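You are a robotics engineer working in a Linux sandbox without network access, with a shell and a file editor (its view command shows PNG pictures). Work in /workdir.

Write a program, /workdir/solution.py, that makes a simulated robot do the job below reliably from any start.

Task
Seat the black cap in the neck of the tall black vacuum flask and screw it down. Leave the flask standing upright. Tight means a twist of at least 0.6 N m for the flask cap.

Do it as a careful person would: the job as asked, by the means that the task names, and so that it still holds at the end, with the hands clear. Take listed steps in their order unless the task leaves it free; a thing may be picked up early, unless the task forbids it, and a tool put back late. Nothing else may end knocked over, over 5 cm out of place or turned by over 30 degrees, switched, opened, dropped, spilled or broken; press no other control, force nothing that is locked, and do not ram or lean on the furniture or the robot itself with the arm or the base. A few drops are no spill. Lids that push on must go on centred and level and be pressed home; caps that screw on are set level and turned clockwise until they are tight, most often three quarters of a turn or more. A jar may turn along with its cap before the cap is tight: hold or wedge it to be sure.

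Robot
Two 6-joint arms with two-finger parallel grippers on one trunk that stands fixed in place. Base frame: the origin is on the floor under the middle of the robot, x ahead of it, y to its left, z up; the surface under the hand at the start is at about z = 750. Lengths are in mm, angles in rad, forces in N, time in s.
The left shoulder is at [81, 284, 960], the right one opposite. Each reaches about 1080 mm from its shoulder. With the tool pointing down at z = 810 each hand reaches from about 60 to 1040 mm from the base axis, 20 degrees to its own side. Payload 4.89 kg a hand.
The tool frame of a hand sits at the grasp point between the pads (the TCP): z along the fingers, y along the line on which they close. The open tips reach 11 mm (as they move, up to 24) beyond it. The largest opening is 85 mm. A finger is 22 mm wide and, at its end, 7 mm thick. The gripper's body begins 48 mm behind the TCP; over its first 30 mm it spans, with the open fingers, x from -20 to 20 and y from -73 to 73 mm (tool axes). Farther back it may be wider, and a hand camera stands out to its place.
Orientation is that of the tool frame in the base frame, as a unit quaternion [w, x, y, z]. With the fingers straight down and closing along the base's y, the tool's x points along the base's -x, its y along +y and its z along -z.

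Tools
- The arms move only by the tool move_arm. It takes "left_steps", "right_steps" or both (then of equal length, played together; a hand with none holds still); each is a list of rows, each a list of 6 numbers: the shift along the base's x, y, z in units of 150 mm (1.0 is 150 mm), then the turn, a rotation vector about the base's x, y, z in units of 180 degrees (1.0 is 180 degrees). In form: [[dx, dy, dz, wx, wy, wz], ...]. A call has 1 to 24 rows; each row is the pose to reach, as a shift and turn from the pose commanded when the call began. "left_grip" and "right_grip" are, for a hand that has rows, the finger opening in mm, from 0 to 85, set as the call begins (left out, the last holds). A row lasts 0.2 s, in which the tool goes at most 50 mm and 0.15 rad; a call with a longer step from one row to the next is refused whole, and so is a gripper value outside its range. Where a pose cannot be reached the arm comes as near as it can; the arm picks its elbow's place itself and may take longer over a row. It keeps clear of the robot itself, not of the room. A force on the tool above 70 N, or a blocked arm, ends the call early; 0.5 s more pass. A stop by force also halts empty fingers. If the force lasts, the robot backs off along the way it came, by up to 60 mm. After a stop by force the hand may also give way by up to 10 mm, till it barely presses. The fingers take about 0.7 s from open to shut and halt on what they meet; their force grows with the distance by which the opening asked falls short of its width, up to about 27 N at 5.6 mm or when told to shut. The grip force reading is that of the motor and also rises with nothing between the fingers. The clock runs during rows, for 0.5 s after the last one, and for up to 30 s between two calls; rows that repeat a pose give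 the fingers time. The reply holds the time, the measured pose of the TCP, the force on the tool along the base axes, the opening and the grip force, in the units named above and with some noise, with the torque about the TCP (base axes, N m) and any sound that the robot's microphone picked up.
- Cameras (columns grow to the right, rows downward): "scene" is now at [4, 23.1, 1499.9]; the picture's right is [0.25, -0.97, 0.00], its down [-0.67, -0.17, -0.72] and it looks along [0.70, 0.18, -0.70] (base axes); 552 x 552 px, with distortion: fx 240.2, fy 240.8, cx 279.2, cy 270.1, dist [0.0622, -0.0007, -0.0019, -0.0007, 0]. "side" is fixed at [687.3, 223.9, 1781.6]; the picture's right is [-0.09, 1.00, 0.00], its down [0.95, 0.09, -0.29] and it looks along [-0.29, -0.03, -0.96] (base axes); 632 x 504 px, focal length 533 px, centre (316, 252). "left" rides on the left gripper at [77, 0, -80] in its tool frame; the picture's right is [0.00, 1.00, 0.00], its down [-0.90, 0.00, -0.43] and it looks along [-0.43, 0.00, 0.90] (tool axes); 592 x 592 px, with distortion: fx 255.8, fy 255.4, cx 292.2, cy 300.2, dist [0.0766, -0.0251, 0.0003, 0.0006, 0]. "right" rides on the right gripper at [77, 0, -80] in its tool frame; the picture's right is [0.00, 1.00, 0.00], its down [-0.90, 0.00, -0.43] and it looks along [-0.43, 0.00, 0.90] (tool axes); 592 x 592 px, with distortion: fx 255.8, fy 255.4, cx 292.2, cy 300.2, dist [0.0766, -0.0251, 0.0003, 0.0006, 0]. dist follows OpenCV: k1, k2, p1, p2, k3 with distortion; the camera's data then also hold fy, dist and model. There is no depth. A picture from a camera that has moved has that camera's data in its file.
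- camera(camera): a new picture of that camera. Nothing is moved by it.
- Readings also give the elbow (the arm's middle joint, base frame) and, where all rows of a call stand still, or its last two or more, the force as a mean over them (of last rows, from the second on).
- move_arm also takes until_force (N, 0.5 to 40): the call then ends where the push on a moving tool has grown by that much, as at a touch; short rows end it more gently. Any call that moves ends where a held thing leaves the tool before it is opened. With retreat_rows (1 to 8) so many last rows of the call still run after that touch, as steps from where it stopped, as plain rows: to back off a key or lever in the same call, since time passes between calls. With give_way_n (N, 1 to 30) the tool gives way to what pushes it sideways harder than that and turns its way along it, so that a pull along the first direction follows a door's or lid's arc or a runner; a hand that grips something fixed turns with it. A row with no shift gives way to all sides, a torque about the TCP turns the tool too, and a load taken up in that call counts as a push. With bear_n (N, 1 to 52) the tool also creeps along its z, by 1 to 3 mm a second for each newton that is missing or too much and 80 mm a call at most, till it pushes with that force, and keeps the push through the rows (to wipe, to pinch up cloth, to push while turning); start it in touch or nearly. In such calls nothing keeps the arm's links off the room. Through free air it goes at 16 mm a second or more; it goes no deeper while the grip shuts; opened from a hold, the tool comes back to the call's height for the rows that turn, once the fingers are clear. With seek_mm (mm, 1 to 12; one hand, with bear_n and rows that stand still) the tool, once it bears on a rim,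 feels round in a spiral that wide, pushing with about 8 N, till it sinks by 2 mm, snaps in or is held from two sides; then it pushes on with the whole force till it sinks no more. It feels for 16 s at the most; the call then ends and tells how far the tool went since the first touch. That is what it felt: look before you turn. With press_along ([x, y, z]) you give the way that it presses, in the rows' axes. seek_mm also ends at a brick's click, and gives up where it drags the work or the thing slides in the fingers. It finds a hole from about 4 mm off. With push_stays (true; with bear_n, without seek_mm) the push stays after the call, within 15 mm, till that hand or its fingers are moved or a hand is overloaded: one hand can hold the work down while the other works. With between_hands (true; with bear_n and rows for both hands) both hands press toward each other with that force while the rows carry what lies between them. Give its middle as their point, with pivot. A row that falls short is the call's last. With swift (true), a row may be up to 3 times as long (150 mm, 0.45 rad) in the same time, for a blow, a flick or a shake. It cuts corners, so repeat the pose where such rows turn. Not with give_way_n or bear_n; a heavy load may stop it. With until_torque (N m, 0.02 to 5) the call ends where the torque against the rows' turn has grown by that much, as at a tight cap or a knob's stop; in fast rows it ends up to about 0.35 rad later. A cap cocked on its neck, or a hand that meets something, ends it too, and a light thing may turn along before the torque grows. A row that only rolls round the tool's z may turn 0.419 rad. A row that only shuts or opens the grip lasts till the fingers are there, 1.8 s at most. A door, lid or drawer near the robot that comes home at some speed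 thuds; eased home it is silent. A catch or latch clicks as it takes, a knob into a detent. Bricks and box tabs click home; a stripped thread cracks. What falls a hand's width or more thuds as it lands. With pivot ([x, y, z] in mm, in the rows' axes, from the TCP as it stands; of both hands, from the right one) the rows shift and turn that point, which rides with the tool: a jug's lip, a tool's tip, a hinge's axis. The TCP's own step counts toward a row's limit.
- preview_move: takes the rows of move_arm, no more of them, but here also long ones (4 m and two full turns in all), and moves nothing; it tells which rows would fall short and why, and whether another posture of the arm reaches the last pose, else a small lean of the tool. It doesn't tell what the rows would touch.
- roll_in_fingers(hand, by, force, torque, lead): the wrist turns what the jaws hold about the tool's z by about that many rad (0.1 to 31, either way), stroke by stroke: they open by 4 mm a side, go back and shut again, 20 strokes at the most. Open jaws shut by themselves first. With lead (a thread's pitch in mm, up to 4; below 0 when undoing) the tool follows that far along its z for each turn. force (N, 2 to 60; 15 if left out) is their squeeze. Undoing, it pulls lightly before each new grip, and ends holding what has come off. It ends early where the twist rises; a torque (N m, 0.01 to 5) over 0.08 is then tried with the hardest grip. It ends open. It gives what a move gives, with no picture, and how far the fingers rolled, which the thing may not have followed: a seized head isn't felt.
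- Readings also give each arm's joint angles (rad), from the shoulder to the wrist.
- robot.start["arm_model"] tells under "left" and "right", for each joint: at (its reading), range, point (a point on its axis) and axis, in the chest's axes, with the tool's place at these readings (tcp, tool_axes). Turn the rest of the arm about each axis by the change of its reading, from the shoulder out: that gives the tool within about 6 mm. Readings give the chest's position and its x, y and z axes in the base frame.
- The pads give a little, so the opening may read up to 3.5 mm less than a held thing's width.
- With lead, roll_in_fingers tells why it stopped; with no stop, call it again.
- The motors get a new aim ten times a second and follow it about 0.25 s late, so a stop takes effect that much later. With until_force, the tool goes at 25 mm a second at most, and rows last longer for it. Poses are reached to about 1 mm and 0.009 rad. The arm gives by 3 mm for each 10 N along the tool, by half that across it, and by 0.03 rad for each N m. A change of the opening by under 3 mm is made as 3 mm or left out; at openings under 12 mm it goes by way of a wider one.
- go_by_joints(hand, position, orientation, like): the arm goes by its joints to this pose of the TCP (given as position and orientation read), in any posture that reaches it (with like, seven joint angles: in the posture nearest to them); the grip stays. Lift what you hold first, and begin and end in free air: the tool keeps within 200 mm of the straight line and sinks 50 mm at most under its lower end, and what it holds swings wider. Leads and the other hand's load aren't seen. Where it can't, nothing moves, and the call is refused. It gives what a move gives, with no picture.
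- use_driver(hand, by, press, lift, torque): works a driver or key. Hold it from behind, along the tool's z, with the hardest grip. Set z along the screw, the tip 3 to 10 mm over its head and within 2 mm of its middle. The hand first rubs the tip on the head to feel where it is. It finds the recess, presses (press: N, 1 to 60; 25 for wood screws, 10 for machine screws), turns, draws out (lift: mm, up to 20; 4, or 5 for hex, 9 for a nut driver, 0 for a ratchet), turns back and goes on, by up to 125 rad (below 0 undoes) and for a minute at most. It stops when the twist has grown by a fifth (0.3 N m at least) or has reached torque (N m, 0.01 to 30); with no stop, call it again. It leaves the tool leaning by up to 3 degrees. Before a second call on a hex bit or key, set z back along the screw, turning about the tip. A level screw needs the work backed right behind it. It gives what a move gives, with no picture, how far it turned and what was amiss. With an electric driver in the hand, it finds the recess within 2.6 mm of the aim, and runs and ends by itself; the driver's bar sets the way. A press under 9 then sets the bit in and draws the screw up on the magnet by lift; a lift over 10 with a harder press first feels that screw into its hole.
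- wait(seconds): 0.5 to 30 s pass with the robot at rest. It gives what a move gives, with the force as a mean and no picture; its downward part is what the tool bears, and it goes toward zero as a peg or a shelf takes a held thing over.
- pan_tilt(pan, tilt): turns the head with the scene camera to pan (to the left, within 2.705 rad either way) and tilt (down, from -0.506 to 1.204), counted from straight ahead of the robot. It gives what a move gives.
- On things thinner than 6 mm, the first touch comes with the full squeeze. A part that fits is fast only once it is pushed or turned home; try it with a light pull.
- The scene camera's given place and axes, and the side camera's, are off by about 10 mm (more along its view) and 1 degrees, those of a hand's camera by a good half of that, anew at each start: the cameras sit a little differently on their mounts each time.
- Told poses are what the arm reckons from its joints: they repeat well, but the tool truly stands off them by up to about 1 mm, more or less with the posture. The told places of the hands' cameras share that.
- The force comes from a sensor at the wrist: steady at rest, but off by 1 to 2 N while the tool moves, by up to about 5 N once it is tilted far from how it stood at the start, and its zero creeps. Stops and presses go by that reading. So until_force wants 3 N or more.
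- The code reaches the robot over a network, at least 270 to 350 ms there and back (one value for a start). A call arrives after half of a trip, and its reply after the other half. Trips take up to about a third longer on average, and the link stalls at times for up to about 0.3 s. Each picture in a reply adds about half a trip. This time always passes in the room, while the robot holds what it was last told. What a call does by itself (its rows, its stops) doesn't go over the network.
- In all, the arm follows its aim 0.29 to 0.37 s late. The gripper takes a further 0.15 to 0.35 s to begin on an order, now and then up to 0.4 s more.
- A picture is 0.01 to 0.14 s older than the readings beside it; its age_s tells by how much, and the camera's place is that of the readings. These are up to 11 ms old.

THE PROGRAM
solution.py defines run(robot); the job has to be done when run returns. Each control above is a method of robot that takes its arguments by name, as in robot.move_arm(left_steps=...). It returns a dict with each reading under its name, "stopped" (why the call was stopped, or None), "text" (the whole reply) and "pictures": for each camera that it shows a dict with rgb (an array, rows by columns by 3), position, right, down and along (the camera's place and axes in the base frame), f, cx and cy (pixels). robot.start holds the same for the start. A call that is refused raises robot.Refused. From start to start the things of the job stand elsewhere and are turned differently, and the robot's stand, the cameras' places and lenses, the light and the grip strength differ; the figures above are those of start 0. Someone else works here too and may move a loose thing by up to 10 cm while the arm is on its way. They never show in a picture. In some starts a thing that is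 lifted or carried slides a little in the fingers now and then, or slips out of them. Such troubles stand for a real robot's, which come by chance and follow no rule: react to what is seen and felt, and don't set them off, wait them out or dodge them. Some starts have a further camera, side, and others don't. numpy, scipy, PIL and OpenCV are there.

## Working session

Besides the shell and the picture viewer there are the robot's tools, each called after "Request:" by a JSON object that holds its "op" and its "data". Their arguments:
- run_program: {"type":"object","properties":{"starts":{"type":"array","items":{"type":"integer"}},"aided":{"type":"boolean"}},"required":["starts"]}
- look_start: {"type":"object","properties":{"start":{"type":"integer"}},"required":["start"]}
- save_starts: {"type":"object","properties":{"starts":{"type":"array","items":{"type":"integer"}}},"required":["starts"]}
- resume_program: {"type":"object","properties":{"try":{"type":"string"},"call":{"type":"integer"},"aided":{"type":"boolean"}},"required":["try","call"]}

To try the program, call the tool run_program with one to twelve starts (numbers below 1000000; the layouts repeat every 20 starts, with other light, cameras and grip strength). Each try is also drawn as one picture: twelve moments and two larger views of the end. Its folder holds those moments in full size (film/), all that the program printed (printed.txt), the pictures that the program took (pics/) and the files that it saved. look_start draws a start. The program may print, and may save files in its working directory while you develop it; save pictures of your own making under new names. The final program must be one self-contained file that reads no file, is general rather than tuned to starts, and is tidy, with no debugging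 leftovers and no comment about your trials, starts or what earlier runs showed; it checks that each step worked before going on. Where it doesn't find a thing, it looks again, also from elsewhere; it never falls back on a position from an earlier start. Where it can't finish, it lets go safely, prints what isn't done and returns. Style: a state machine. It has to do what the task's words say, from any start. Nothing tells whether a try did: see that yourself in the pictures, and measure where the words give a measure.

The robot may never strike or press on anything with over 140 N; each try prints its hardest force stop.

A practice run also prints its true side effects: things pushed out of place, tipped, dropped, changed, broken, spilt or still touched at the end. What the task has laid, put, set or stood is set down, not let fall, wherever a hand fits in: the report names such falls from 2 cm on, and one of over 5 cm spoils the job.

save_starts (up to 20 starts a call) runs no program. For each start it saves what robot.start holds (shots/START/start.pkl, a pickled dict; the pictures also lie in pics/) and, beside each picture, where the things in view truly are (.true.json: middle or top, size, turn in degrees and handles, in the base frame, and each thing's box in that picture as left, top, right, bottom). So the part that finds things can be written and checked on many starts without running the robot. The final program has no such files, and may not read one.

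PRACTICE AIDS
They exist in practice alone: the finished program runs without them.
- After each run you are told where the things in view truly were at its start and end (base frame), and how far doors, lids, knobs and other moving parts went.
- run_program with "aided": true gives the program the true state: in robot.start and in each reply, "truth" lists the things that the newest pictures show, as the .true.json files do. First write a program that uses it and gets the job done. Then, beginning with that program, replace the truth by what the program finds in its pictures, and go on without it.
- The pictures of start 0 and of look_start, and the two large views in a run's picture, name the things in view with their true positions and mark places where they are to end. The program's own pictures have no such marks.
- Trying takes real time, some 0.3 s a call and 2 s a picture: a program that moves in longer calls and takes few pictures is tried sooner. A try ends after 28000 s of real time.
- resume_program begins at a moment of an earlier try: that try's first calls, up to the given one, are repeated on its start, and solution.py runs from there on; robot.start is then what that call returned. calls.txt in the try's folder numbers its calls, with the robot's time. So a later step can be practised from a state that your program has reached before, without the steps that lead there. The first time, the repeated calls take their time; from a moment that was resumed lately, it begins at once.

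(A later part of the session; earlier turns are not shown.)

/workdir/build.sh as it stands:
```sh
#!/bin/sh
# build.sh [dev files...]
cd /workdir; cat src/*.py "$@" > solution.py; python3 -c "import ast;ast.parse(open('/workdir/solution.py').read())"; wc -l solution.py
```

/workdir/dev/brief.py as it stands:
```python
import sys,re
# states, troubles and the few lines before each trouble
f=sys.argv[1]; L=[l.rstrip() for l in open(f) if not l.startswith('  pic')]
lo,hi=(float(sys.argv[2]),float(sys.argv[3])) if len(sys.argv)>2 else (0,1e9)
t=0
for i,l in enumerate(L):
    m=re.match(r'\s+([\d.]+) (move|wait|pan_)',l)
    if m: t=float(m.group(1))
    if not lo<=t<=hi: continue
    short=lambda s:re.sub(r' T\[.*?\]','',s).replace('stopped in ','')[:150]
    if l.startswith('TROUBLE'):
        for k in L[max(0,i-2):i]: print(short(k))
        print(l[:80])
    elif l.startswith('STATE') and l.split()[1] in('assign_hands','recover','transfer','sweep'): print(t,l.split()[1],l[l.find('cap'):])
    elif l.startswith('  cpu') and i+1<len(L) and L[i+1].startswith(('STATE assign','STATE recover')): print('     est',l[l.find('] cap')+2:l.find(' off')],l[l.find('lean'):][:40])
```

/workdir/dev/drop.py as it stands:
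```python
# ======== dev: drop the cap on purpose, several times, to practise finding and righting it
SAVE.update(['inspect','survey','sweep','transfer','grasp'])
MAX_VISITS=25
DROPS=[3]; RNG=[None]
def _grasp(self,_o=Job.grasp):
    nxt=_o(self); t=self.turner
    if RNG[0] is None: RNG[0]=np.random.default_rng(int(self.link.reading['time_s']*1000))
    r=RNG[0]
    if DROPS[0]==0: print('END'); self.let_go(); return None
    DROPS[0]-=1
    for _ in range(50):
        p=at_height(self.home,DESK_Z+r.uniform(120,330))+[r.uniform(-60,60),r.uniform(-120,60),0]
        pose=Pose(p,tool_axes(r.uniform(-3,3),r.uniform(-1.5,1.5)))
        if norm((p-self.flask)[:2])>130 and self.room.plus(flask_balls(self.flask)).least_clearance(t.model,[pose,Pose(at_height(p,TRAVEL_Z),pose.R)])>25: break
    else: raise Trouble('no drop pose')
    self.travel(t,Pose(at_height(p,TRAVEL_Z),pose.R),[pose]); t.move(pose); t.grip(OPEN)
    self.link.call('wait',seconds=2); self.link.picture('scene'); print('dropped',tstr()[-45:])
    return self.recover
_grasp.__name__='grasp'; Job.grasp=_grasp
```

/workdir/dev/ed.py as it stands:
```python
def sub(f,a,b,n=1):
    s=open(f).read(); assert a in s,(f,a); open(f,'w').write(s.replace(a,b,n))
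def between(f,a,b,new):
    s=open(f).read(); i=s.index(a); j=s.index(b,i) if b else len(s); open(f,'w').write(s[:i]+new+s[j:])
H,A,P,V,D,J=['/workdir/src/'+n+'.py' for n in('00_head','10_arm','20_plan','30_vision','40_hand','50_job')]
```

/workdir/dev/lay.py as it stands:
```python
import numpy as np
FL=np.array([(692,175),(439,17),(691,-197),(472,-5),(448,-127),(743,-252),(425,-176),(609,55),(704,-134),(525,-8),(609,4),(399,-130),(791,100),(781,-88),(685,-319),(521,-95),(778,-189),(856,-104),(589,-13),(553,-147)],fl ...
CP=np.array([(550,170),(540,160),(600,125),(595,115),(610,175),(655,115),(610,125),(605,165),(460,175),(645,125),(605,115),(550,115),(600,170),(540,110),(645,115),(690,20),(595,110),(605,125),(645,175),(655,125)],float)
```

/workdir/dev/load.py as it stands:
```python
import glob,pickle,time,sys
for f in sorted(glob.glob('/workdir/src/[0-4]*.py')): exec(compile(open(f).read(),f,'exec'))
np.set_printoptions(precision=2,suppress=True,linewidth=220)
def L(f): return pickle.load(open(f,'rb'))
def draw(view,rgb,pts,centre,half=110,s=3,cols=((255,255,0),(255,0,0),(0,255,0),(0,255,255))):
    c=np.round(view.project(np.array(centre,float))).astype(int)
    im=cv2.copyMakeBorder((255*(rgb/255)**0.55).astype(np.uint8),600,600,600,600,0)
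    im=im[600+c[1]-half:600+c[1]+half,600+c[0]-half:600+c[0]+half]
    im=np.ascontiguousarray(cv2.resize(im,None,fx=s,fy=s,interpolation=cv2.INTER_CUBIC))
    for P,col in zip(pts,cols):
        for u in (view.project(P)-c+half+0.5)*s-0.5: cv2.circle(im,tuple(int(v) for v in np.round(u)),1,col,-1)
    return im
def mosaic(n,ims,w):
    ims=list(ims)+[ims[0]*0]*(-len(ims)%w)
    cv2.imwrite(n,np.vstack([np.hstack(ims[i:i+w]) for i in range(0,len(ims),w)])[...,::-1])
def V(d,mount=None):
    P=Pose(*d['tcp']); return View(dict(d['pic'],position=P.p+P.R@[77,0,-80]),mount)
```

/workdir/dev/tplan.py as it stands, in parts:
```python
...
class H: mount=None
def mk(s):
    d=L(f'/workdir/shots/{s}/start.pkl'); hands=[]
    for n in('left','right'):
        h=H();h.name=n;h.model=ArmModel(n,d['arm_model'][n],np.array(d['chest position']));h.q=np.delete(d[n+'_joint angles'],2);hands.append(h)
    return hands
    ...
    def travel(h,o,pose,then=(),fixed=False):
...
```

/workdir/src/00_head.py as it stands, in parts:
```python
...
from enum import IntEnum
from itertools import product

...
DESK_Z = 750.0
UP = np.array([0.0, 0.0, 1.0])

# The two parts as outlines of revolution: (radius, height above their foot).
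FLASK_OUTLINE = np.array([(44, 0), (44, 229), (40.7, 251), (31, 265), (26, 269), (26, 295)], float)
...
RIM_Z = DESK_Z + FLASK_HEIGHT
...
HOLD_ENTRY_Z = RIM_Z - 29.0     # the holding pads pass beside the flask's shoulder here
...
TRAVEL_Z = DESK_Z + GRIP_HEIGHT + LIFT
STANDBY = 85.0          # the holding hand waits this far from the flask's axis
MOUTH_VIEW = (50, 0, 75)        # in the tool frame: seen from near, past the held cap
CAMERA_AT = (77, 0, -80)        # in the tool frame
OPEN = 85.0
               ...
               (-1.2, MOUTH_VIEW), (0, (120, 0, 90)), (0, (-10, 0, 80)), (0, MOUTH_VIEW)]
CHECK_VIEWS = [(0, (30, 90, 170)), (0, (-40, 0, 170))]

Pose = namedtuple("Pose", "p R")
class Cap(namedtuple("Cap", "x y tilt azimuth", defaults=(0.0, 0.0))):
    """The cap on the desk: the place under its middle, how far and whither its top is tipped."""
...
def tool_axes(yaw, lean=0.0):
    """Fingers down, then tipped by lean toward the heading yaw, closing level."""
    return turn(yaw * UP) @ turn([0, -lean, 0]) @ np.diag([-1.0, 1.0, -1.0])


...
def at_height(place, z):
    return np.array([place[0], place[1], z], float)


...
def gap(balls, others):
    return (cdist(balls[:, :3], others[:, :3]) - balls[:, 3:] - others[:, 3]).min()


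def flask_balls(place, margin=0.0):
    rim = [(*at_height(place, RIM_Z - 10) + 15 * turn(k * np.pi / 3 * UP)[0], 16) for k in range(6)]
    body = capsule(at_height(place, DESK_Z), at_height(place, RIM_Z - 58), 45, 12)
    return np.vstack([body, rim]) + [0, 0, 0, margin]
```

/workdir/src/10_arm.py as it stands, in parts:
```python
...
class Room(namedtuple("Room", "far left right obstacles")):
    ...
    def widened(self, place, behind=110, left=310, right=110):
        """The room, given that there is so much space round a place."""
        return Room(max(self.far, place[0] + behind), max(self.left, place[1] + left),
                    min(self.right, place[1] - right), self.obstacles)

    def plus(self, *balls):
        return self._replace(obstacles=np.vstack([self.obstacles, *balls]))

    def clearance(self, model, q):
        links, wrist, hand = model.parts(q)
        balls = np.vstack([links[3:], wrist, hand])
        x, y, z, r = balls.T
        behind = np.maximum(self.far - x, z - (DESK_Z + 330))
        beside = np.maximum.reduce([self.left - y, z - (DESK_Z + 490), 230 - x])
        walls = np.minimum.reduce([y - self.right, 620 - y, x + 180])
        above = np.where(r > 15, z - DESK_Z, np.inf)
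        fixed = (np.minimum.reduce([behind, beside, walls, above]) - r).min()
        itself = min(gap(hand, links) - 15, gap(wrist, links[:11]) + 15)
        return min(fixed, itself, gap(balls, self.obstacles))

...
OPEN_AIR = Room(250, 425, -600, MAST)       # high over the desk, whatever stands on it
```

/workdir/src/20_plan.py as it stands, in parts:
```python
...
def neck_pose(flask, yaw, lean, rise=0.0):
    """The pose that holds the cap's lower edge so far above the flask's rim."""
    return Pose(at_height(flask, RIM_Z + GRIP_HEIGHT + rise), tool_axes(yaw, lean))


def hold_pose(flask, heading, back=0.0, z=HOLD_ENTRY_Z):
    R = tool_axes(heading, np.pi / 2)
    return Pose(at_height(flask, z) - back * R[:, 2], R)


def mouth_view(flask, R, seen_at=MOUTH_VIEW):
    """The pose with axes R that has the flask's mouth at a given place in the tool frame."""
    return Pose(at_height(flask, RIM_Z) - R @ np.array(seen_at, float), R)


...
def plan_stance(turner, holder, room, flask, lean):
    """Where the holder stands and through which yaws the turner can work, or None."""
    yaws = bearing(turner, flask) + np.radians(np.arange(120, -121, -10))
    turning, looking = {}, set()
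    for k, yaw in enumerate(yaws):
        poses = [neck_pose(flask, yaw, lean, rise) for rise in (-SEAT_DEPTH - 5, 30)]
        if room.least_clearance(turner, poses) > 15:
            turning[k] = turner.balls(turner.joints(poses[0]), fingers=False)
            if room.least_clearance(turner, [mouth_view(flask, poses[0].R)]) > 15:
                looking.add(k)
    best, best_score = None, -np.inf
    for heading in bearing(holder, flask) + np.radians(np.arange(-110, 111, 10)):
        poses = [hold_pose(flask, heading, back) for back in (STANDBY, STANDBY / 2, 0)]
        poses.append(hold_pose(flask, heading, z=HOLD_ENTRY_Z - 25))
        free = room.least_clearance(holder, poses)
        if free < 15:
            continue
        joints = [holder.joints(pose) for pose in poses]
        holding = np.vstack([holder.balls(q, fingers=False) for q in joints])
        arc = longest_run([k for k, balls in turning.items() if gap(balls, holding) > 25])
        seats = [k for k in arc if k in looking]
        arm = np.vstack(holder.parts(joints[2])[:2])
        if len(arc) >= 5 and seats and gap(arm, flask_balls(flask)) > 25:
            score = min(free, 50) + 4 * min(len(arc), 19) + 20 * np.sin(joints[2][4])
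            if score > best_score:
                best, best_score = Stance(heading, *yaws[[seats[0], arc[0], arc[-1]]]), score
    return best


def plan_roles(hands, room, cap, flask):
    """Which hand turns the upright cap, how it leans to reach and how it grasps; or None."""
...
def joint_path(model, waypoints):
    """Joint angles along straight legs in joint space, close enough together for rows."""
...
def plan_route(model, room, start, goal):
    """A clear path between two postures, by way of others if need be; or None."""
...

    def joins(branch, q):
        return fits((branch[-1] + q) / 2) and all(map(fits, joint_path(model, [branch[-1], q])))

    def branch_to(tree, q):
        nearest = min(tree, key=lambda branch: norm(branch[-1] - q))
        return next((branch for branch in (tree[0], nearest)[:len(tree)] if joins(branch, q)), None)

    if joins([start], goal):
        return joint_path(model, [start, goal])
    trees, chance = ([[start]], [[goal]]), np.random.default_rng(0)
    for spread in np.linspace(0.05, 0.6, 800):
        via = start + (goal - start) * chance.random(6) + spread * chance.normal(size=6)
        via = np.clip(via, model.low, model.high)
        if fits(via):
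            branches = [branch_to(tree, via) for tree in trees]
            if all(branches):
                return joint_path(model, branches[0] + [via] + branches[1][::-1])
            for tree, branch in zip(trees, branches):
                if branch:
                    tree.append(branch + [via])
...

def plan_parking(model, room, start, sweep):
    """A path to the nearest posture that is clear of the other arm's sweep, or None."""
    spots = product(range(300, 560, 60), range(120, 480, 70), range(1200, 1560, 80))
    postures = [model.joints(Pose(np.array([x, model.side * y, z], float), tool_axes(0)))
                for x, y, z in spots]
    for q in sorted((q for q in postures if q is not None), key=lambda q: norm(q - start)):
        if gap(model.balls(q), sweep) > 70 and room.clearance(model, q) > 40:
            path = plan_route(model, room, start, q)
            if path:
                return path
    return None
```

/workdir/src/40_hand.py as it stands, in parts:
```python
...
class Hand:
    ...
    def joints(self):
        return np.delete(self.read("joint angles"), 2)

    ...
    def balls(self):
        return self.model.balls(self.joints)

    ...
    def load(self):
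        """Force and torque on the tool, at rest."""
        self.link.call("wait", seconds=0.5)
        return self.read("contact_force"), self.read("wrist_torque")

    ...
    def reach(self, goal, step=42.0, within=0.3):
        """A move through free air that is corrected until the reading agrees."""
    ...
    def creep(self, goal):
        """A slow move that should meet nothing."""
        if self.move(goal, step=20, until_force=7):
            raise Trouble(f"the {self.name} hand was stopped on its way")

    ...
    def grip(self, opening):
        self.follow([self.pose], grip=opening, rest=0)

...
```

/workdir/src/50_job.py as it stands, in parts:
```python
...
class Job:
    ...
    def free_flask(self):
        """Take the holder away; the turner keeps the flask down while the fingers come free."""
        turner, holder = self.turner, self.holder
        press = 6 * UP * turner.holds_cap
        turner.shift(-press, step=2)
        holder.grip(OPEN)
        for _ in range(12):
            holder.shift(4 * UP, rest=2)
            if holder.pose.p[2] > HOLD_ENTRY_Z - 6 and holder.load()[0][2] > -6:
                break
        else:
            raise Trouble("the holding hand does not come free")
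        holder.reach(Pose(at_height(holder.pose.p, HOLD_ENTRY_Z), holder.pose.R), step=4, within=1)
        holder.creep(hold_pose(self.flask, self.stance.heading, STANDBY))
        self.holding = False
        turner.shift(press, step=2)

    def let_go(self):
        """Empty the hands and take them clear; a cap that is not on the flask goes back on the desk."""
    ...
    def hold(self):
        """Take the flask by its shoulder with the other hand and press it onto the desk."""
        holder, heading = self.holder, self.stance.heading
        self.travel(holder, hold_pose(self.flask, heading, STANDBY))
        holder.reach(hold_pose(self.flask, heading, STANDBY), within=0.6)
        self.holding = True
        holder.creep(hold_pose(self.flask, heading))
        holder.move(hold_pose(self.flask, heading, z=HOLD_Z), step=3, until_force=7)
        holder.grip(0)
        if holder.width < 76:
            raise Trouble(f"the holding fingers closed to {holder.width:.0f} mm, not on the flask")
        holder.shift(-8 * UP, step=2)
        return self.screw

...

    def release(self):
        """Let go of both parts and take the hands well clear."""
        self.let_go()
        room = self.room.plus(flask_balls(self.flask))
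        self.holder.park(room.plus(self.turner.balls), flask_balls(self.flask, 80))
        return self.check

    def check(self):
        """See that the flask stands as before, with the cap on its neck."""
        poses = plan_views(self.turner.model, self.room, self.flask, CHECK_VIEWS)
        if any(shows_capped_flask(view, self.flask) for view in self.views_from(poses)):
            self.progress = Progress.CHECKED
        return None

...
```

View /tmp/m.png

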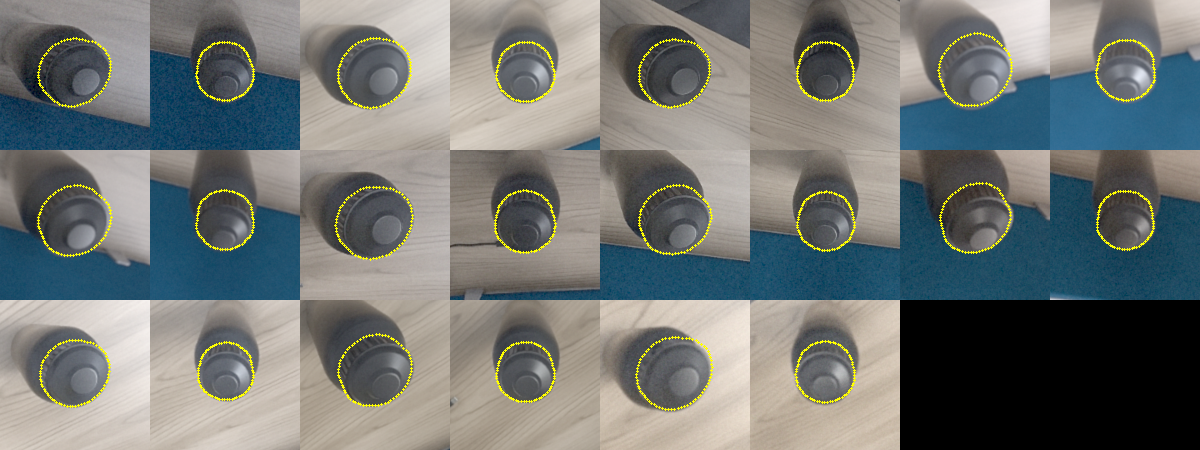

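```bash
cd /workdir && cp src/20_plan.py /tmp/plan_old.py && python3 - <<'E'
import sys; sys.path.insert(0,'dev')
from ed import *
sub(H,"CHECK_VIEWS = [(0, (30, 90, 170)), (0, (-40, 0, 170))]","CHECK_VIEWS = [(0, (130, 0, 150)), (0, (90, 70, 190)), (0, (90, -70, 190))]")
sub(H,"from itertools import product","from itertools import product, takewhile")
sub(H,"UP = np.array([0.0, 0.0, 1.0])\n","UP = np.array([0.0, 0.0, 1.0])\nCHANCE = np.random.default_rng(0)\n")
between(P,"    def joins(branch, q):","def plan_parking",'''    def grow(tree, target):
        """Extend the nearest branch toward a posture as far as it fits; gives that branch."""
        branch = min(tree, key=lambda branch: norm(branch[-1] - target))
        steps = list(takewhile(fits, joint_path(model, [branch[-1], target])))
        tree += [branch + [q] for q in steps[::-3]]
        return branch + steps[-1:]

    def straighten(waypoints):
        for k in range(len(waypoints) - 1, 1, -1):
            if all(map(fits, joint_path(model, [waypoints[0], waypoints[k]]))):
                return waypoints[:1] + straighten(waypoints[k:])
        return waypoints[:1] + straighten(waypoints[1:]) if waypoints else []

    trees, via = ([[start]], [[goal]]), goal
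    for k, spread in enumerate(np.linspace(0.1, 0.6, 800)):
        first = grow(trees[k % 2], via)
        second = grow(trees[1 - k % 2], first[-1])
        if np.allclose(first[-1], second[-1]):
            waypoints = first + second[-2::-1]
            return joint_path(model, straighten(waypoints[::-1] if k % 2 else waypoints))
        via = start + (goal - start) * CHANCE.random(6) + spread * CHANCE.normal(size=6)
        via = np.clip(via, model.low, model.high)
    return None


''')
E
cat > dev/troute.py <<'E'
import sys
sys.path.insert(0,'/workdir/dev')
from tplan import *
rng=np.random.default_rng(int(sys.argv[1]))
for s in map(int,sys.argv[2:]):
    hands=mk(s); fl=at_height(FL[s],RIM_Z); cap=Cap(*CP[s]); room=OPEN_AIR.widened(FL[s]).widened(CP[s])
    job=plan_roles(hands,room,cap,fl); T,Hd=job.turner,job.holder
    st=plan_stance(T.model,Hd.model,room,fl,job.lean)
    tb=T.model.balls(T.model.joints(neck_pose(fl,st.seat_yaw,job.lean,-17))); rm=room.plus(flask_balls(fl),tb)
    goal=Hd.model.joints(hold_pose(fl,st.heading,STANDBY)); out=[]
    starts=[Hd.model.joints(Pose(np.array([300,Hd.model.side*190,1440.]),tool_axes(0)))]
    while len(starts)<6:
        q=Hd.model.joints(Pose(np.array([rng.uniform(300,540),Hd.model.side*rng.uniform(120,470),rng.uniform(1200,1520)]),tool_axes(0)))
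        if q is not None and rm.clearance(Hd.model,q)>35: starts.append(q)
    for q in starts:
        t=time.time(); p=plan_route(Hd.model,rm,q,goal)
        out.append('%s/%.1fs'%('FAIL' if p is None else '%d,y%d'%(len(p),max(abs(Hd.model.balls(a)[:,1]).max() for a in p)),time.time()-t))
    print(s,'end %.0f'%rm.clearance(Hd.model,goal),*out,flush=True)
E
python3 dev/troute.py 1 1 3 4 6 9 11 15 19 17 0 > /tmp/o1 & python3 dev/troute.py 2 2 5 7 8 10 12 13 14 16 18; wait; cat /tmp/o1
```

```text
2 end 41 37,y434/0.3s 30,y420/2.2s 41,y458/2.2s 23,y449/0.7s 23,y447/0.4s 32,y476/0.4s
5 end 41 36,y432/0.6s 26,y434/0.2s 41,y520/0.8s 36,y528/0.6s 21,y419/0.2s 32,y513/0.4s
7 end 35 37,y447/2.1s 32,y469/3.0s 51,y457/11.0s 31,y436/12.7s 23,y448/5.2s 28,y421/4.8s
8 end 41 28,y434/2.3s 27,y438/3.2s 35,y420/0.6s 25,y456/1.2s 32,y445/0.4s 43,y539/0.6s
10 end 35 38,y436/8.6s 26,y470/5.2s 33,y422/6.9s 40,y445/5.2s 20,y440/9.3s 21,y493/6.5s
12 end 38 27,y453/4.9s 27,y425/2.6s 37,y526/8.7s 30,y439/0.3s 24,y468/11.2s 24,y437/6.2s
13 end 41 24,y435/2.1s 30,y538/1.4s 22,y432/0.3s 26,y508/3.0s 35,y465/1.0s 27,y420/9.2s
14 end 41 31,y432/0.2s 29,y454/0.2s 29,y431/0.3s 35,y480/11.2s 28,y420/0.4s 25,y421/0.4s
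16 end 41 25,y434/0.2s 22,y420/1.2s 28,y420/1.6s 21,y423/0.3s 40,y420/0.9s 41,y424/1.4s
18 end 35 39,y464/8.1s 25,y464/8.0s 27,y467/10.1s 38,y420/6.5s 33,y429/5.4s 41,y434/2.8s
1 end 28 32,y459/7.1s 44,y439/2.8s 37,y420/12.3s 40,y460/14.4s FAIL/13.2s 50,y483/9.3s
3 end 29 40,y470/12.4s FAIL/13.1s 42,y475/15.4s FAIL/15.0s 30,y505/10.9s 39,y438/7.0s
4 end 41 35,y436/7.3s 24,y523/1.5s 31,y420/3.2s 37,y517/9.4s 33,y464/10.0s 25,y420/3.0s
6 end 41 32,y455/2.4s 34,y420/9.7s 31,y468/7.6s 37,y530/4.5s 27,y420/3.4s 27,y466/6.1s
9 end 35 35,y438/7.7s 35,y427/7.2s 38,y511/4.1s 31,y445/8.8s 31,y474/5.7s 41,y519/9.2s
11 end 41 34,y434/5.8s 34,y426/1.1s 35,y461/0.2s 25,y428/3.2s 35,y460/4.2s 32,y493/2.8s
15 end 25 35,y458/3.6s 41,y468/5.8s 40,y472/9.7s FAIL/11.2s 34,y469/3.2s FAIL/10.7s
19 end 25 FAIL/10.6s FAIL/9.9s 49,y447/5.7s FAIL/11.0s FAIL/10.6s FAIL/9.9s
17 end 35 40,y435/6.7s 47,y511/4.0s 41,y437/3.8s 31,y438/4.3s 36,y425/2.2s 30,y510/9.0s
0 end 37 36,y436/0.2s 27,y426/2.4s FAIL/13.8s 27,y454/3.1s 21,y474/3.5s 25,y468/5.4s
```

```bash
cd /workdir && python3 - <<'E'
import sys; sys.path.insert(0,'dev')
from ed import *
sub(A,"itself = min(gap(hand, links) - 15, gap(wrist, links[:11]) + 15)","itself = min(3 * (gap(hand, links) - 23), gap(wrist, links[:11]) + 15)")
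E
cat > /tmp/t1.py <<'E'
import sys
sys.path.insert(0,'/workdir/dev')
from tplan import *
def parts(room,model,q,tb,fl):
    links, wrist, hand = model.parts(q); balls=np.vstack([links[3:],wrist,hand])
    return '%d/%d/%d/%d/%d'%(gap(hand,links),gap(wrist,links[:11])+15,gap(balls,tb),gap(balls,flask_balls(fl)),room.clearance(model,q))
for s in (0,1,19):
    hands=mk(s); fl=at_height(FL[s],RIM_Z); cap=Cap(*CP[s]); room=OPEN_AIR.widened(FL[s]).widened(CP[s])
    job=plan_roles(hands,room,cap,fl); T,Hd=job.turner,job.holder
    st=plan_stance(T.model,Hd.model,room,fl,job.lean); print(s,T.name,np.degrees(st).round())
    tb=T.model.balls(T.model.joints(neck_pose(fl,st.seat_yaw,job.lean,-17)))
    for z in (0,60,120,200,300,400):
        row=[]
        for b in (85,120,160,200):
            q=Hd.model.joints(hold_pose(fl,st.heading,b,HOLD_ENTRY_Z+z))
            row.append('%22s'%('-' if q is None else parts(room,Hd.model,q,tb,fl)))
        print(z,*row)
    print(Hd.model.joints(hold_pose(fl,st.heading,85)),Hd.model.joints(Pose(np.array([300,Hd.model.side*190,1440.]),tool_axes(0))))
E
python3 /tmp/t1.py;  python3 dev/troute.py 1 1 3 19 > /tmp/o1 & python3 dev/troute.py 2 0 15 10; wait; cat /tmp/o1
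```

```text
0 left [  34.  110.  110. -130.]
0       89/214/37/41/106       87/208/62/71/106      84/196/97/109/106     81/178/135/147/106
60       92/220/21/60/106       90/215/48/89/106      89/204/85/126/106     87/187/123/163/106
120       95/229/12/99/106      93/225/40/121/106      92/215/78/151/106     91/202/116/184/106
200      95/243/29/145/106      95/239/40/175/106      95/235/65/205/106      95/225/96/232/106
300     95/264/-22/211/106       95/261/0/235/106      95/258/36/264/106      95/256/74/296/106
400      95/288/59/294/106      95/285/75/312/106      95/283/94/336/106     95/282/120/362/106
[0.6  0.84 1.72 4.13 1.57 0.  ] [ 0.35 -0.11  0.81  0.7   1.57  0.35]
1 left [  26.   87.   87. -153.]
0         43/93/34/41/60                      -                      -                      -
60        54/109/17/60/82         48/90/48/89/77        41/72/86/126/55       33/58/126/163/30
120         65/134/9/99/82       61/121/40/121/77       55/105/79/151/71       48/94/118/184/64
200       73/178/34/145/74       70/168/55/175/53       66/160/83/205/33      57/149/115/232/20
300       74/235/-1/211/26        71/223/23/235/7       67/212/59/264/-7      57/203/97/296/-21
400        74/276/74/294/5      71/268/87/312/-10     67/261/109/336/-22     57/255/137/362/-42
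[0.84 0.62 2.45 4.63 1.96 0.  ] [ 0.35 -0.11  0.81  0.7   1.57  0.35]
19 left [   5.   81.   81. -159.]
0         40/83/37/41/52                      -                      -                      -
60         52/99/21/62/87         46/81/48/90/70        39/64/85/126/48       30/51/123/163/21
120      64/127/12/100/117      59/113/40/122/110        53/99/78/151/91       45/89/116/184/68
200       73/173/29/143/96       69/164/40/174/68       65/155/64/205/39       54/143/96/232/16
300      73/229/-22/210/32         70/217/0/234/5      65/207/36/263/-20      54/200/74/295/-36
400        73/272/59/294/5      70/264/75/312/-18      65/258/94/335/-40     54/253/120/361/-53
[0.5  0.61 2.48 4.67 1.98 0.  ] [ 0.35 -0.11  0.81  0.7   1.57  0.35]
0 end 37 33,y437/6.4s 34,y420/7.9s 38,y454/7.9s 24,y449/4.9s 23,y440/4.0s 33,y473/13.7s
15 end 36 31,y468/12.0s 39,y466/15.5s FAIL/19.8s 45,y511/12.4s FAIL/17.9s FAIL/22.2s
10 end 35 49,y434/10.2s 36,y509/13.0s 43,y421/8.2s 18,y460/5.7s 44,y441/4.8s 41,y441/14.3s
1 end 35 32,y459/10.3s 35,y475/16.9s 48,y475/15.6s 39,y465/12.4s 40,y465/14.9s FAIL/21.5s
3 end 35 FAIL/19.2s 42,y474/18.2s 41,y476/21.9s 48,y446/18.0s 36,y496/17.6s 35,y420/14.4s
19 end 37 39,y465/4.8s 37,y456/7.6s 27,y522/3.3s 43,y463/8.6s 39,y420/10.6s 43,y496/8.6s
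```

```bash
cd /workdir && cp src/20_plan.py /tmp/plan_rrt.py && cp /tmp/plan_old.py src/20_plan.py && python3 - <<'E'
import sys; sys.path.insert(0,'dev')
from ed import *
sub(P,"    trees, chance = ([[start]], [[goal]]), np.random.default_rng(0)\n","    trees = [[start]], [[goal]]\n")
sub(P,"chance.random(6) + spread * chance.normal","CHANCE.random(6) + spread * CHANCE.normal")
E
python3 -c "
import pickle;d=pickle.load(open('shots/0/start.pkl','rb'));print(d['arm_model']['left']['range'])"
python3 dev/troute.py 1 1 3 19 > /tmp/o1 & python3 dev/troute.py 2 0 15 10; wait; cat /tmp/o1
sed -i 's/rm=room.plus(flask_balls(fl),tb)/rm=room.plus(flask_balls(fl),tb-[0,0,0,12])/' dev/troute.py
python3 dev/troute.py 1 1 3 19 > /tmp/o1 & python3 dev/troute.py 2 0 15 10; wait; cat /tmp/o1
```

```text
[[-2.96706, 2.96706], [-1.65806, 1.95477], [0.0, 0.0], [0.03491, 2.86234], [-1.15192, 4.76475], [-2.96706, 2.96706], [-3.05433, 3.05433]]
0 end 37 33,y436/10.0s 32,y420/7.4s FAIL/28.4s 31,y452/10.5s 24,y444/7.2s 24,y470/15.0s
15 end 36 FAIL/11.9s 82,y470/4.3s FAIL/9.6s FAIL/12.3s 52,y470/8.9s FAIL/15.1s
10 end 35 31,y471/6.2s 46,y435/13.4s 52,y421/8.8s 30,y422/3.5s 35,y436/2.3s 43,y421/10.7s
1 end 35 FAIL/13.4s 50,y445/7.5s 41,y458/14.7s 52,y463/8.4s FAIL/16.6s FAIL/15.0s
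3 end 35 59,y441/10.2s 38,y526/12.6s 45,y471/9.3s FAIL/15.1s FAIL/13.2s 44,y458/10.5s
19 end 37 36,y449/3.2s FAIL/10.4s 30,y520/4.1s 43,y477/10.5s FAIL/9.3s FAIL/9.9s
0 end 41 31,y472/2.0s 33,y420/11.6s 28,y457/7.1s 34,y454/1.2s 36,y446/0.8s 37,y471/4.5s
15 end 41 49,y441/0.6s 55,y448/3.0s FAIL/8.8s 40,y515/10.4s 45,y477/7.5s FAIL/17.3s
10 end 41 30,y448/7.6s 46,y433/7.8s 36,y422/3.1s 29,y421/7.9s 30,y438/2.6s 37,y420/0.7s
1 end 41 38,y436/5.1s 34,y437/5.0s 38,y436/3.8s 46,y429/5.2s 52,y440/14.6s FAIL/13.2s
3 end 41 39,y436/2.6s FAIL/10.6s 51,y458/18.9s FAIL/15.3s 26,y500/5.3s 55,y420/6.5s
19 end 41 28,y472/2.9s 48,y428/0.5s 30,y517/1.5s 40,y466/4.8s 44,y451/4.3s 44,y475/5.6s
```

```bash
cd /workdir && python3 - <<'E'
import sys; sys.path.insert(0,'dev')
from ed import *
for f in (P,'/tmp/plan_rrt.py'):
    sub(f,'''def mouth_view(''','''def way_in(flask, heading):
    """The holder's way from its waiting place down to the flask's shoulder."""
    return [hold_pose(flask, heading, back, HOLD_ENTRY_Z + rise) for back, rise in HOLD_WAY]


def mouth_view(''')
    sub(f,'''        poses = [hold_pose(flask, heading, back) for back in (STANDBY, STANDBY / 2, 0)]
        poses.append(hold_pose(flask, heading, z=HOLD_ENTRY_Z - 25))
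''','''        poses = way_in(flask, heading) + [hold_pose(flask, heading, z=HOLD_ENTRY_Z - 25)]
''')
    sub(f,"holder.parts(joints[2])","holder.parts(joints[-2])")
    sub(f,"np.sin(joints[2][4])","np.sin(joints[-2][4])")
between(H,"STANDBY = ","MOUTH_VIEW = ","HOLD_WAY = [(160, 110), (125, 55), (90, 0), (45, 0), (0, 0)]    # back from that place and above it\n")
sub('dev/troute.py',"hold_pose(fl,st.heading,STANDBY)","way_in(fl,st.heading)[0]")
sub('dev/troute.py',"tb-[0,0,0,12]","tb")
sub('dev/tplan.py',"hold_pose(fl,st.heading,STANDBY)","way_in(fl,st.heading)[0]")
E
python3 dev/troute.py 1 1 3 19 17 > /tmp/o1 & python3 dev/troute.py 2 0 15 10 11; wait; cat /tmp/o1
cp src/20_plan.py /tmp/plan_prm.py; cp /tmp/plan_rrt.py src/20_plan.py; echo
python3 dev/troute.py 1 1 3 19 17 > /tmp/o1 & python3 dev/troute.py 2 0 15 10 11; wait; cat /tmp/o1
```

```text
0 end 78 30,y435/0.2s 33,y420/0.2s 27,y457/0.1s 20,y449/0.1s 19,y446/0.1s 22,y474/0.1s
15 end 78 42,y473/3.1s 60,y459/1.7s 44,y523/3.8s 55,y549/1.4s 33,y476/4.0s 31,y497/5.9s
10 end 78 32,y436/1.1s 32,y439/1.3s 35,y421/0.6s 21,y421/0.1s 29,y437/0.5s 27,y422/3.6s
11 end 59 28,y436/0.5s 29,y452/0.6s 27,y444/0.5s 47,y522/0.4s 41,y425/0.2s 43,y420/1.0s
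1 end 71 41,y438/0.6s 25,y441/3.7s 25,y460/3.1s 37,y468/2.4s 32,y460/2.9s 60,y492/3.8s
3 end 77 35,y435/0.9s 33,y455/3.5s 38,y488/4.4s 30,y468/8.1s 31,y513/0.2s 58,y449/7.6s
19 end 78 40,y456/3.0s 34,y459/2.6s 32,y526/0.3s 31,y495/2.5s 38,y458/4.5s 34,y503/0.7s
17 end 66 28,y432/0.0s 29,y530/0.3s 21,y419/0.0s 29,y471/0.1s 18,y419/0.0s 28,y428/0.1s

0 end 78 30,y435/0.1s 34,y420/0.2s 27,y457/0.1s 20,y449/0.1s 19,y446/0.1s 22,y474/0.1s
15 end 78 35,y461/2.1s 33,y470/3.8s 29,y525/0.5s 28,y514/2.3s 22,y473/4.2s 31,y455/7.2s
10 end 78 26,y455/1.0s 19,y430/0.5s 28,y462/0.9s 35,y422/0.1s 21,y452/0.4s 31,y420/3.1s
11 end 59 26,y436/1.3s 29,y451/0.3s 21,y441/0.7s 27,y528/0.6s 22,y436/0.6s 20,y448/0.1s
1 end 71 42,y435/0.7s 41,y478/4.1s 23,y445/2.1s 32,y471/2.2s 36,y471/3.9s 24,y483/6.6s
3 end 77 35,y436/3.3s 34,y456/1.3s 32,y468/2.2s 30,y463/3.2s 35,y486/5.3s 37,y423/2.7s
19 end 78 32,y451/3.9s 36,y420/1.7s 25,y517/2.5s 39,y467/1.1s 39,y441/2.9s 38,y468/7.8s
17 end 66 28,y432/0.1s 40,y523/0.2s 21,y419/0.1s 22,y474/0.2s 18,y419/0.1s 28,y428/0.1s
```

```bash
cd /workdir && python3 - <<'E'
import sys; sys.path.insert(0,'dev')
from ed import *
between(H,"HOLD_WAY = ","MOUTH_VIEW = ","")
between(P,"def way_in(","def mouth_view(",'''def way_in(flask, heading):
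    """The holder's poses: clear of the flask, down beside its shoulder, and round the shoulder."""
    return [hold_pose(flask, heading, back, HOLD_ENTRY_Z + rise) for back, rise in ((160, 110), (90, 0), (0, 0))]


''')
sub(P,"np.linspace(0.1, 0.6, 800)","np.linspace(0.1, 0.6, 1500)")
sub(J,'''        holder.creep(hold_pose(self.flask, self.stance.heading, STANDBY))
        self.holding = False
''','''        clear, beside, _ = way_in(self.flask, self.stance.heading)
        holder.creep(beside)
        self.holding = False
        holder.reach(clear, within=3)
''')
sub(J,'''        self.travel(holder, hold_pose(self.flask, heading, STANDBY))
        holder.reach(hold_pose(self.flask, heading, STANDBY), within=0.6)
        self.holding = True
        holder.creep(hold_pose(self.flask, heading))
''','''        clear, beside, around = way_in(self.flask, heading)
        self.travel(holder, clear)
        holder.reach(beside, step=25, within=0.6, grip=OPEN)
        self.holding = True
        holder.creep(around)
''')
sub(J,"holder.reach(beside, step=25, within=0.6, grip=OPEN)","holder.grip(OPEN)\n        holder.reach(beside, step=25, within=0.6)")
between(J,"    def release(self):","    def check(self):",'''    def release(self):
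        """Let go of the flask first, then of the cap."""
        self.let_go()
        return self.check

''')
E
grep -n "STANDBY\|\.park(" src/*.py; python3 dev/lint.py
cat > /tmp/t1.py <<'E'
import sys
sys.path.insert(0,'/workdir/dev')
from tplan import *
hands=mk(4)
for y in range(300,-401,-50):
    row=''
    for x in range(300,951,50):
        fl=at_height((x,y),RIM_Z); room=OPEN_AIR.widened((600,130)).widened(fl); c=''
        for T,Hd in (hands,hands[::-1]):
            ok=next(([l] for l in (0,14,26,36) if plan_stance(T.model,Hd.model,room,fl,np.radians(l))),[])
            c+=(T.name[0].upper() if ok==[0] else T.name[0]) if ok else '.'
        row+=c+' '
    print('%5d'%y,row,flush=True)
E
(time python3 dev/tplan.py) > /tmp/o1 2>&1 & python3 /tmp/t1.py; wait; cut -c1-62,100- /tmp/o1
```

```text
src/50_job.py:58:            other.park(room.plus(hand.balls), sweep)
undefined []
attrs? {'obstacles', 'left', '_replace', 'x', 'azimuth', 'tilt', 'y', 'p', 'right', 'far'}
unused ['run']
long [(308, 113), (680, 112), (685, 116), (710, 112), (913, 112), (956, 116), (999, 111), (1139, 118), (1248, 111)]
  300 .. .. L. L. L. L. L. L. Lr L. L. .. .. .. 
  250 .. .. L. L. L. L. Lr Lr Lr L. L. L. .. .. 
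  200 .. .. L. L. L. L. LR Lr Lr Lr L. L. l. .. 
  150 .. L. L. L. L. LR LR LR Lr Lr L. l. l. .. 
  100 l. L. L. L. L. LR LR LR Lr Lr Lr l. l. .. 
   50 .. .. L. L. LR LR LR LR LR Lr lr lr l. l. 
    0 .. .. .. LR LR LR LR LR LR LR lr lr l. .. 
  -50 .. .. .R .R LR LR LR LR LR lR lr lr lr .. 
 -100 .r .R .R .R .R LR LR LR lR lR lR lr .r .r 
 -150 .. .R .R .R .R LR LR LR lR lR lR .r .r .r 
 -200 .. .. .R .R .R .R LR lR lR lR lR .R .r .. 
 -250 .. .. .R .R .R .R lR lR lR lR .R .R .. .. 
 -300 .. .. .R .R .R .R .R .R .R .R .R .. .. .. 
 -350 .. .. .r .R .R .R .R .R .R .R .. .. .. .. 
 -400 .. .. .r .R .R .R .R .R .R .. .. .. .. .. 
0 [550. 170.] [692. 175.] l l0 fr50 [  34.  110.  110. -130.] via12/-0.1 via12/0.4 | p | | 1.9s
1 [540. 160.] [439.  17.] l l0 fr39 [  26.   87.   87. -153.] p | | | via39/-0.1 4.4s
2 [600. 125.] [ 691. -197.] r l0 fr74 [ -36.  128.  128. -112.via11/0.5 | p | | 1.9s
3 [595. 115.] [472.  -5.] l l0 fr16 [  22.   87.   87. -153.] | | | via24/-0.2 3.4s
4 [610. 175.] [ 448. -127.] r l0 fr21 [-43. 141. 141. -99.] 8  | | via24/-0.2 3.2s
5 [655. 115.] [ 743. -252.] r l0 fr74 [ -36.  123.  123. -117.] via11/0.5 | p | | 2.0s
6 [610. 125.] [ 425. -176.] r l0 fr42 [ -47.  136.  136. -104.| p | | 1.8s
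7 [605. 165.] [609.  55.] l l0 fr23 [  30.   98.   98. -142.] | p | | via17/-0.1 2.3s
8 [460. 175.] [ 704. -134.] r l0 fr74 [ -32.  133.  133. -107.ia11/0.5 | p | | 1.7s
9 [645. 125.] [525.  -8.] l l0 fr16 [  29.   90.   90. -150.]  | | | via28/-0.2 2.6s
10 [605. 115.] [609.   4.] l l0 fr16 [  27.   94.   94. -146.] via12/0.5 | p | | via33/-0.2 1.7s
11 [550. 115.] [ 399. -130.] r l0 fr27 [-46. 143. 143. -97.] 8 | | via36/-0.2 2.6s
12 [600. 170.] [791. 100.] l l0 fr40 [  27.  106.  106. -134.] | p | | 1.6s
13 [540. 110.] [781. -88.] r l0 fr74 [ -16.  135.  135. -105.] | p | | via22/0.1 1.8s
14 [645. 115.] [ 685. -319.] r l0 fr74 [ -42.  117.  117. -123)] via11/0.3 | p | | 1.6s
15 [690.  20.] [521. -95.] l l0 fr36 [  11.   83.   83. -157.] p | p | | via31/-0.2 6.8s
16 [595. 110.] [ 778. -189.] r l0 fr74 [ -32.  128.  128. -112 via11/0.7 | p p | | 1.7s
17 [605. 125.] [ 856. -104.] r l26 fr43 [-25.  83.  93.  13.] p | | 2.6s
18 [645. 175.] [589. -13.] l l0 fr41 [  26.   92.   92. -148.] | | | via36/-0.2 2.5s
19 [655. 125.] [ 553. -147.] l l0 fr16 [   5.   81.   81. -159)] p | | | via21/-0.2 3.7s

real	0m52.706s
user	0m52.208s
sys	0m0.150s
```

```bash
cd /workdir && ./build.sh dev/harness.py dev/drop.py
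```

```text
1377 solution.py
```

Request:
{"op": "run_program", "data": {"starts": [140,142,147,151], "aided": true}}

```text
start 140: the program ran to its end; ended at 596 s after 251 calls; force stops 0; side effects: flask/cap was dropped, not set down; picture: runs/026_start140/film.png
truly, at the start (base frame, mm): vacuum flask middle [692.0, 175.0, 897.0], turned 32.0 degrees; large notepad middle [450.0, 790.0, 1236.0], turned 174.0 degrees
truly, at the end (base frame, mm): vacuum flask middle [692.0, 175.0, 897.0], turned 32.0 degrees; flask cap middle [492.0, 106.0, 773.0], turned -105.0 degrees; wide lead plug middle [500.0, -369.0, 754.0], turned 90.0 degrees
dropped 2.0 t0 cap [492.0, 297.0, 773.0] y-153.0 t180
dropped 0] y32.0 t0 cap [510.0, 229.0, 773.0] y8.0 t0
dropped 32.0 t0 cap [481.0, 193.0, 775.0] y-69.0 t139
END
Not done: the cap is neither seated on the flask nor screwed down.
surv pinp cali insp assi gras reco surv pinp insp assi tran insp assi tran insp assi gras reco surv swee pinp insp assi gras reco surv pinp insp assi tran insp assi gras 595.4 va [692.0, 175.0, 897.0] y32.0 t0 cap [492.0, 106.0, 773.0] y-105.0 t0

start 142: the program ran to its end; ended at 760 s after 354 calls; force stops 0; side effects: flask/cap was dropped, not set down; picture: runs/026_start142/film.png
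truly, at the start (base frame, mm): vacuum flask middle [691.0, -197.0, 897.0], turned -116.0 degrees; flask cap middle [600.0, 120.0, 773.0], turned 90.0 degrees
truly, at the end (base frame, mm): vacuum flask middle [691.0, -197.0, 897.0], turned -116.0 degrees; flask cap middle [555.0, 69.0, 773.0], turned 82.0 degrees; large notepad middle [500.0, 740.0, 1236.0], turned 174.0 degrees
dropped 6.0 t0 cap [479.0, -77.0, 773.0] y-178.0 t180
transfer: the right hand was stopped: stopped in row 23 (right hand): the held thing left the tool; the commanded pose is now the measured one
dropped y-116.0 t0 cap [436.0, 259.0, 773.0] y58.0 t0
dropped 116.0 t0 cap [588.0, -220.0, 773.0] y-89.0 t0
END
grasp: the right hand was stopped on its way
transfer: the right hand was stopped: stopped in row 19 (right hand): the held thing left the tool; the commanded pose is now the measured one
END
Not done: the cap is neither seated on the flask nor screwed down.
surv pinp cali insp assi gras reco surv swee pinp insp assi tran reco surv pinp insp assi tran insp assi gras reco surv swee pinp insp assi gras reco surv pinp insp assi gras reco surv swee pinp insp assi tran reco surv pinp insp assi gras 759.8 va [691.0, -197.0, 897.0] y-116.0 t0 cap [555.0, 69.0, 773.0] y82.0 t0

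start 147: the program ran to its end; ended at 351 s after 147 calls; force stops 0; side effects: flask/cap was dropped, not set down; picture: runs/026_start147/film.png
truly, at the start (base frame, mm): vacuum flask middle [609.0, 55.0, 897.0], turned 20.0 degrees; flask cap middle [600.0, 170.0, 773.0], turned 90.0 degrees
truly, at the end (base frame, mm): vacuum flask middle [609.0, 55.0, 897.0], turned 20.0 degrees; flask cap middle [487.0, 55.0, 773.0], turned -156.0 degrees
dropped  y20.0 t0 cap [578.0, 282.0, 773.0] y100.0 t0
dropped ] y20.0 t0 cap [419.0, 81.0, 773.0] y103.0 t0
dropped  y20.0 t0 cap [487.0, 55.0, 773.0] y-152.0 t0
END
Not done: the cap is neither seated on the flask nor screwed down.
surv pinp cali insp assi gras reco surv pinp insp assi gras reco surv pinp insp assi gras reco surv pinp insp assi gras 350.3 va [609.0, 55.0, 897.0] y20.0 t0 cap [487.0, 55.0, 773.0] y-156.0 t0

start 151: the program ran to its end; ended at 1981 s after 702 calls; force stops 0; side effects: flask/cap tipped; flask/cap was dropped, not set down; picture: runs/026_start151/film.png
truly, at the start (base frame, mm): vacuum flask middle [399.0, -130.0, 897.0], turned 77.0 degrees; flask cap middle [550.0, 120.0, 773.0], turned 90.0 degrees
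truly, at the end (base frame, mm): vacuum flask middle [399.0, -130.0, 897.0], turned 77.0 degrees; large notepad middle [450.0, 740.0, 1236.0], turned 174.0 degrees; flask cap middle [592.0, 99.0, 773.0], turned -163.0 degrees
dropped ] y77.0 t0 cap [607.0, 166.0, 773.0] y83.0 t0
dropped 77.0 t0 cap [464.0, 198.0, 773.0] y157.0 t180
transfer: the cap no longer lies under the hand
Not done: the cap is neither seated on the flask nor screwed down.
surv pinp cali insp assi gras reco surv swee pinp insp assi gras reco surv pinp insp assi tran insp assi tran insp assi tran insp assi tran insp assi tran insp assi tran insp assi tran insp assi tran insp assi tran insp assi tran insp assi tran insp assi tran insp assi tran insp assi tran insp assi tran insp assi tran insp assi tran insp assi tran reco surv pinp insp assi tran insp assi tran insp assi tran insp assi tran insp assi tran give 1980.5 va [399.0, -130.0, 897.0] y77.0 t0 cap [592.0, 99.0, 773.0] y-163.0 t180
```

```bash
cd /workdir && python3 dev/brief.py runs/026_start151/log.txt 250 620 | cut -c1-170; echo; python3 dev/brief.py runs/026_start142/log.txt 450 800| cut -c1-170; echo;  python3 dev/brief.py runs/026_start140/log.txt | cut -c1-170
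```

```text
     est cap [589.62  99.34 180.     0.  ] leads [(589, 99)] lean 0.24434609527920614 right None turn
313.8 assign_hands cap [591.0, 99.0, 773.0] y-133.0 t180
313.8 transfer cap [591.0, 99.0, 773.0] y-133.0 t180
     est cap [592.78 105.86 180.     0.  ] leads [(592, 105)] lean 0.24434609527920614 right None turn
395.5 assign_hands cap [594.0, 106.0, 773.0] y128.0 t180
395.5 transfer cap [594.0, 106.0, 773.0] y128.0 t180
     est cap [589.17  98.72 180.     0.  ] leads [(589, 98)] lean 0.24434609527920614 right None turn
475.6 assign_hands cap [590.0, 99.0, 773.0] y-73.0 t180
475.6 transfer cap [590.0, 99.0, 773.0] y-73.0 t180
     est cap [590.44 102.32 180.     0.  ] leads [(590, 102)] lean 0.24434609527920614 right None turn
552.8 assign_hands cap [591.0, 102.0, 773.0] y131.0 t180
552.8 transfer cap [591.0, 102.0, 773.0] y131.0 t180

476.7 recover cap [588.0, -220.0, 773.0] y-89.0 t0
     est cap [ 587.93 -221.22    0.      0.  ] leads [(587, -221)] lean 0.0 right None turned 0.0
506.0 assign_hands cap [588.0, -220.0, 773.0] y-89.0 t0
546.1 recover cap [592.0, -278.0, 782.0] y108.0 t141
556.7 sweep cap [592.0, -277.0, 775.0] y108.0 t139
     est cap [ 590.39 -278.76  139.    266.99] leads [(590, -278)] lean 0.0 right None turned 0.0
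613.6 assign_hands cap [592.0, -277.0, 775.0] y108.0 t139
613.6 transfer cap [592.0, -277.0, 775.0] y108.0 t139
   660.7 move r n24 [293.0, 58.1, 881.7] w61.2 g29.3 F[-0.5, 0.4, 2.7]
   665.0 move r n19 [520.7, 119.0, 855.9] w50.4 g0.1 F[-0.1, 0.0, 3.2] STOP row 19 (right hand): the held thing left the tool
TROUBLE the right hand was stopped: stopped in row 19 (right hand): the held thi
     est cap [ 591.36 -276.31  139.    275.43] leads [(590, -278)] lean 0.0 right None turned 0.0
665.0 recover cap [555.0, 71.0, 774.0] y75.0 t0
     est cap [556.17  68.52   0.     0.  ] leads [(556, 68)] lean 0.0 right None turned 0.0
700.8 assign_hands cap [556.0, 70.0, 773.0] y75.0 t0

     est cap [549.64 169.76   0.     0.  ] leads [(549, 169)] lean None left None turned 0.0
51.0 assign_hands cap [550.0, 170.0, 773.0] y90.0 t0
99.0 recover cap [492.0, 297.0, 773.0] y-153.0 t180
     est cap [495.65 292.39 139.   318.91] leads [(495, 292)] lean 0.0 left None turned 0.0
128.0 assign_hands cap [492.0, 297.0, 773.0] y-153.0 t180
128.0 transfer cap [492.0, 297.0, 773.0] y-153.0 t180
     est cap [441.28  51.59 139.    59.99] leads [(441, 51)] lean 0.0 left None turned 0.0
201.8 assign_hands cap [442.0, 51.0, 775.0] y125.0 t139
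201.8 transfer cap [442.0, 51.0, 775.0] y125.0 t139
     est cap [473.05  96.23   0.     0.  ] leads [(473, 96)] lean 0.0 left None turned 0.0
276.8 assign_hands cap [473.0, 96.0, 773.0] y-9.0 t0
320.1 recover cap [510.0, 229.0, 773.0] y8.0 t0
330.5 sweep cap [510.0, 229.0, 773.0] y8.0 t0
     est cap [510.16 229.44   0.     0.  ] leads [(510, 229)] lean 0.0 left None turned 0.0
387.4 assign_hands cap [510.0, 229.0, 773.0] y8.0 t0
434.5 recover cap [481.0, 193.0, 775.0] y-69.0 t139
     est cap [479.44 192.86 139.   152.36] leads [(479, 192)] lean 0.0 left None turned 0.0
465.9 assign_hands cap [481.0, 193.0, 775.0] y-69.0 t139
465.9 transfer cap [481.0, 193.0, 775.0] y-69.0 t139
     est cap [491.79 105.89   0.     0.  ] leads [(491, 105)] lean 0.0 left None turned 0.0
535.9 assign_hands cap [492.0, 106.0, 773.0] y-105.0 t0
```

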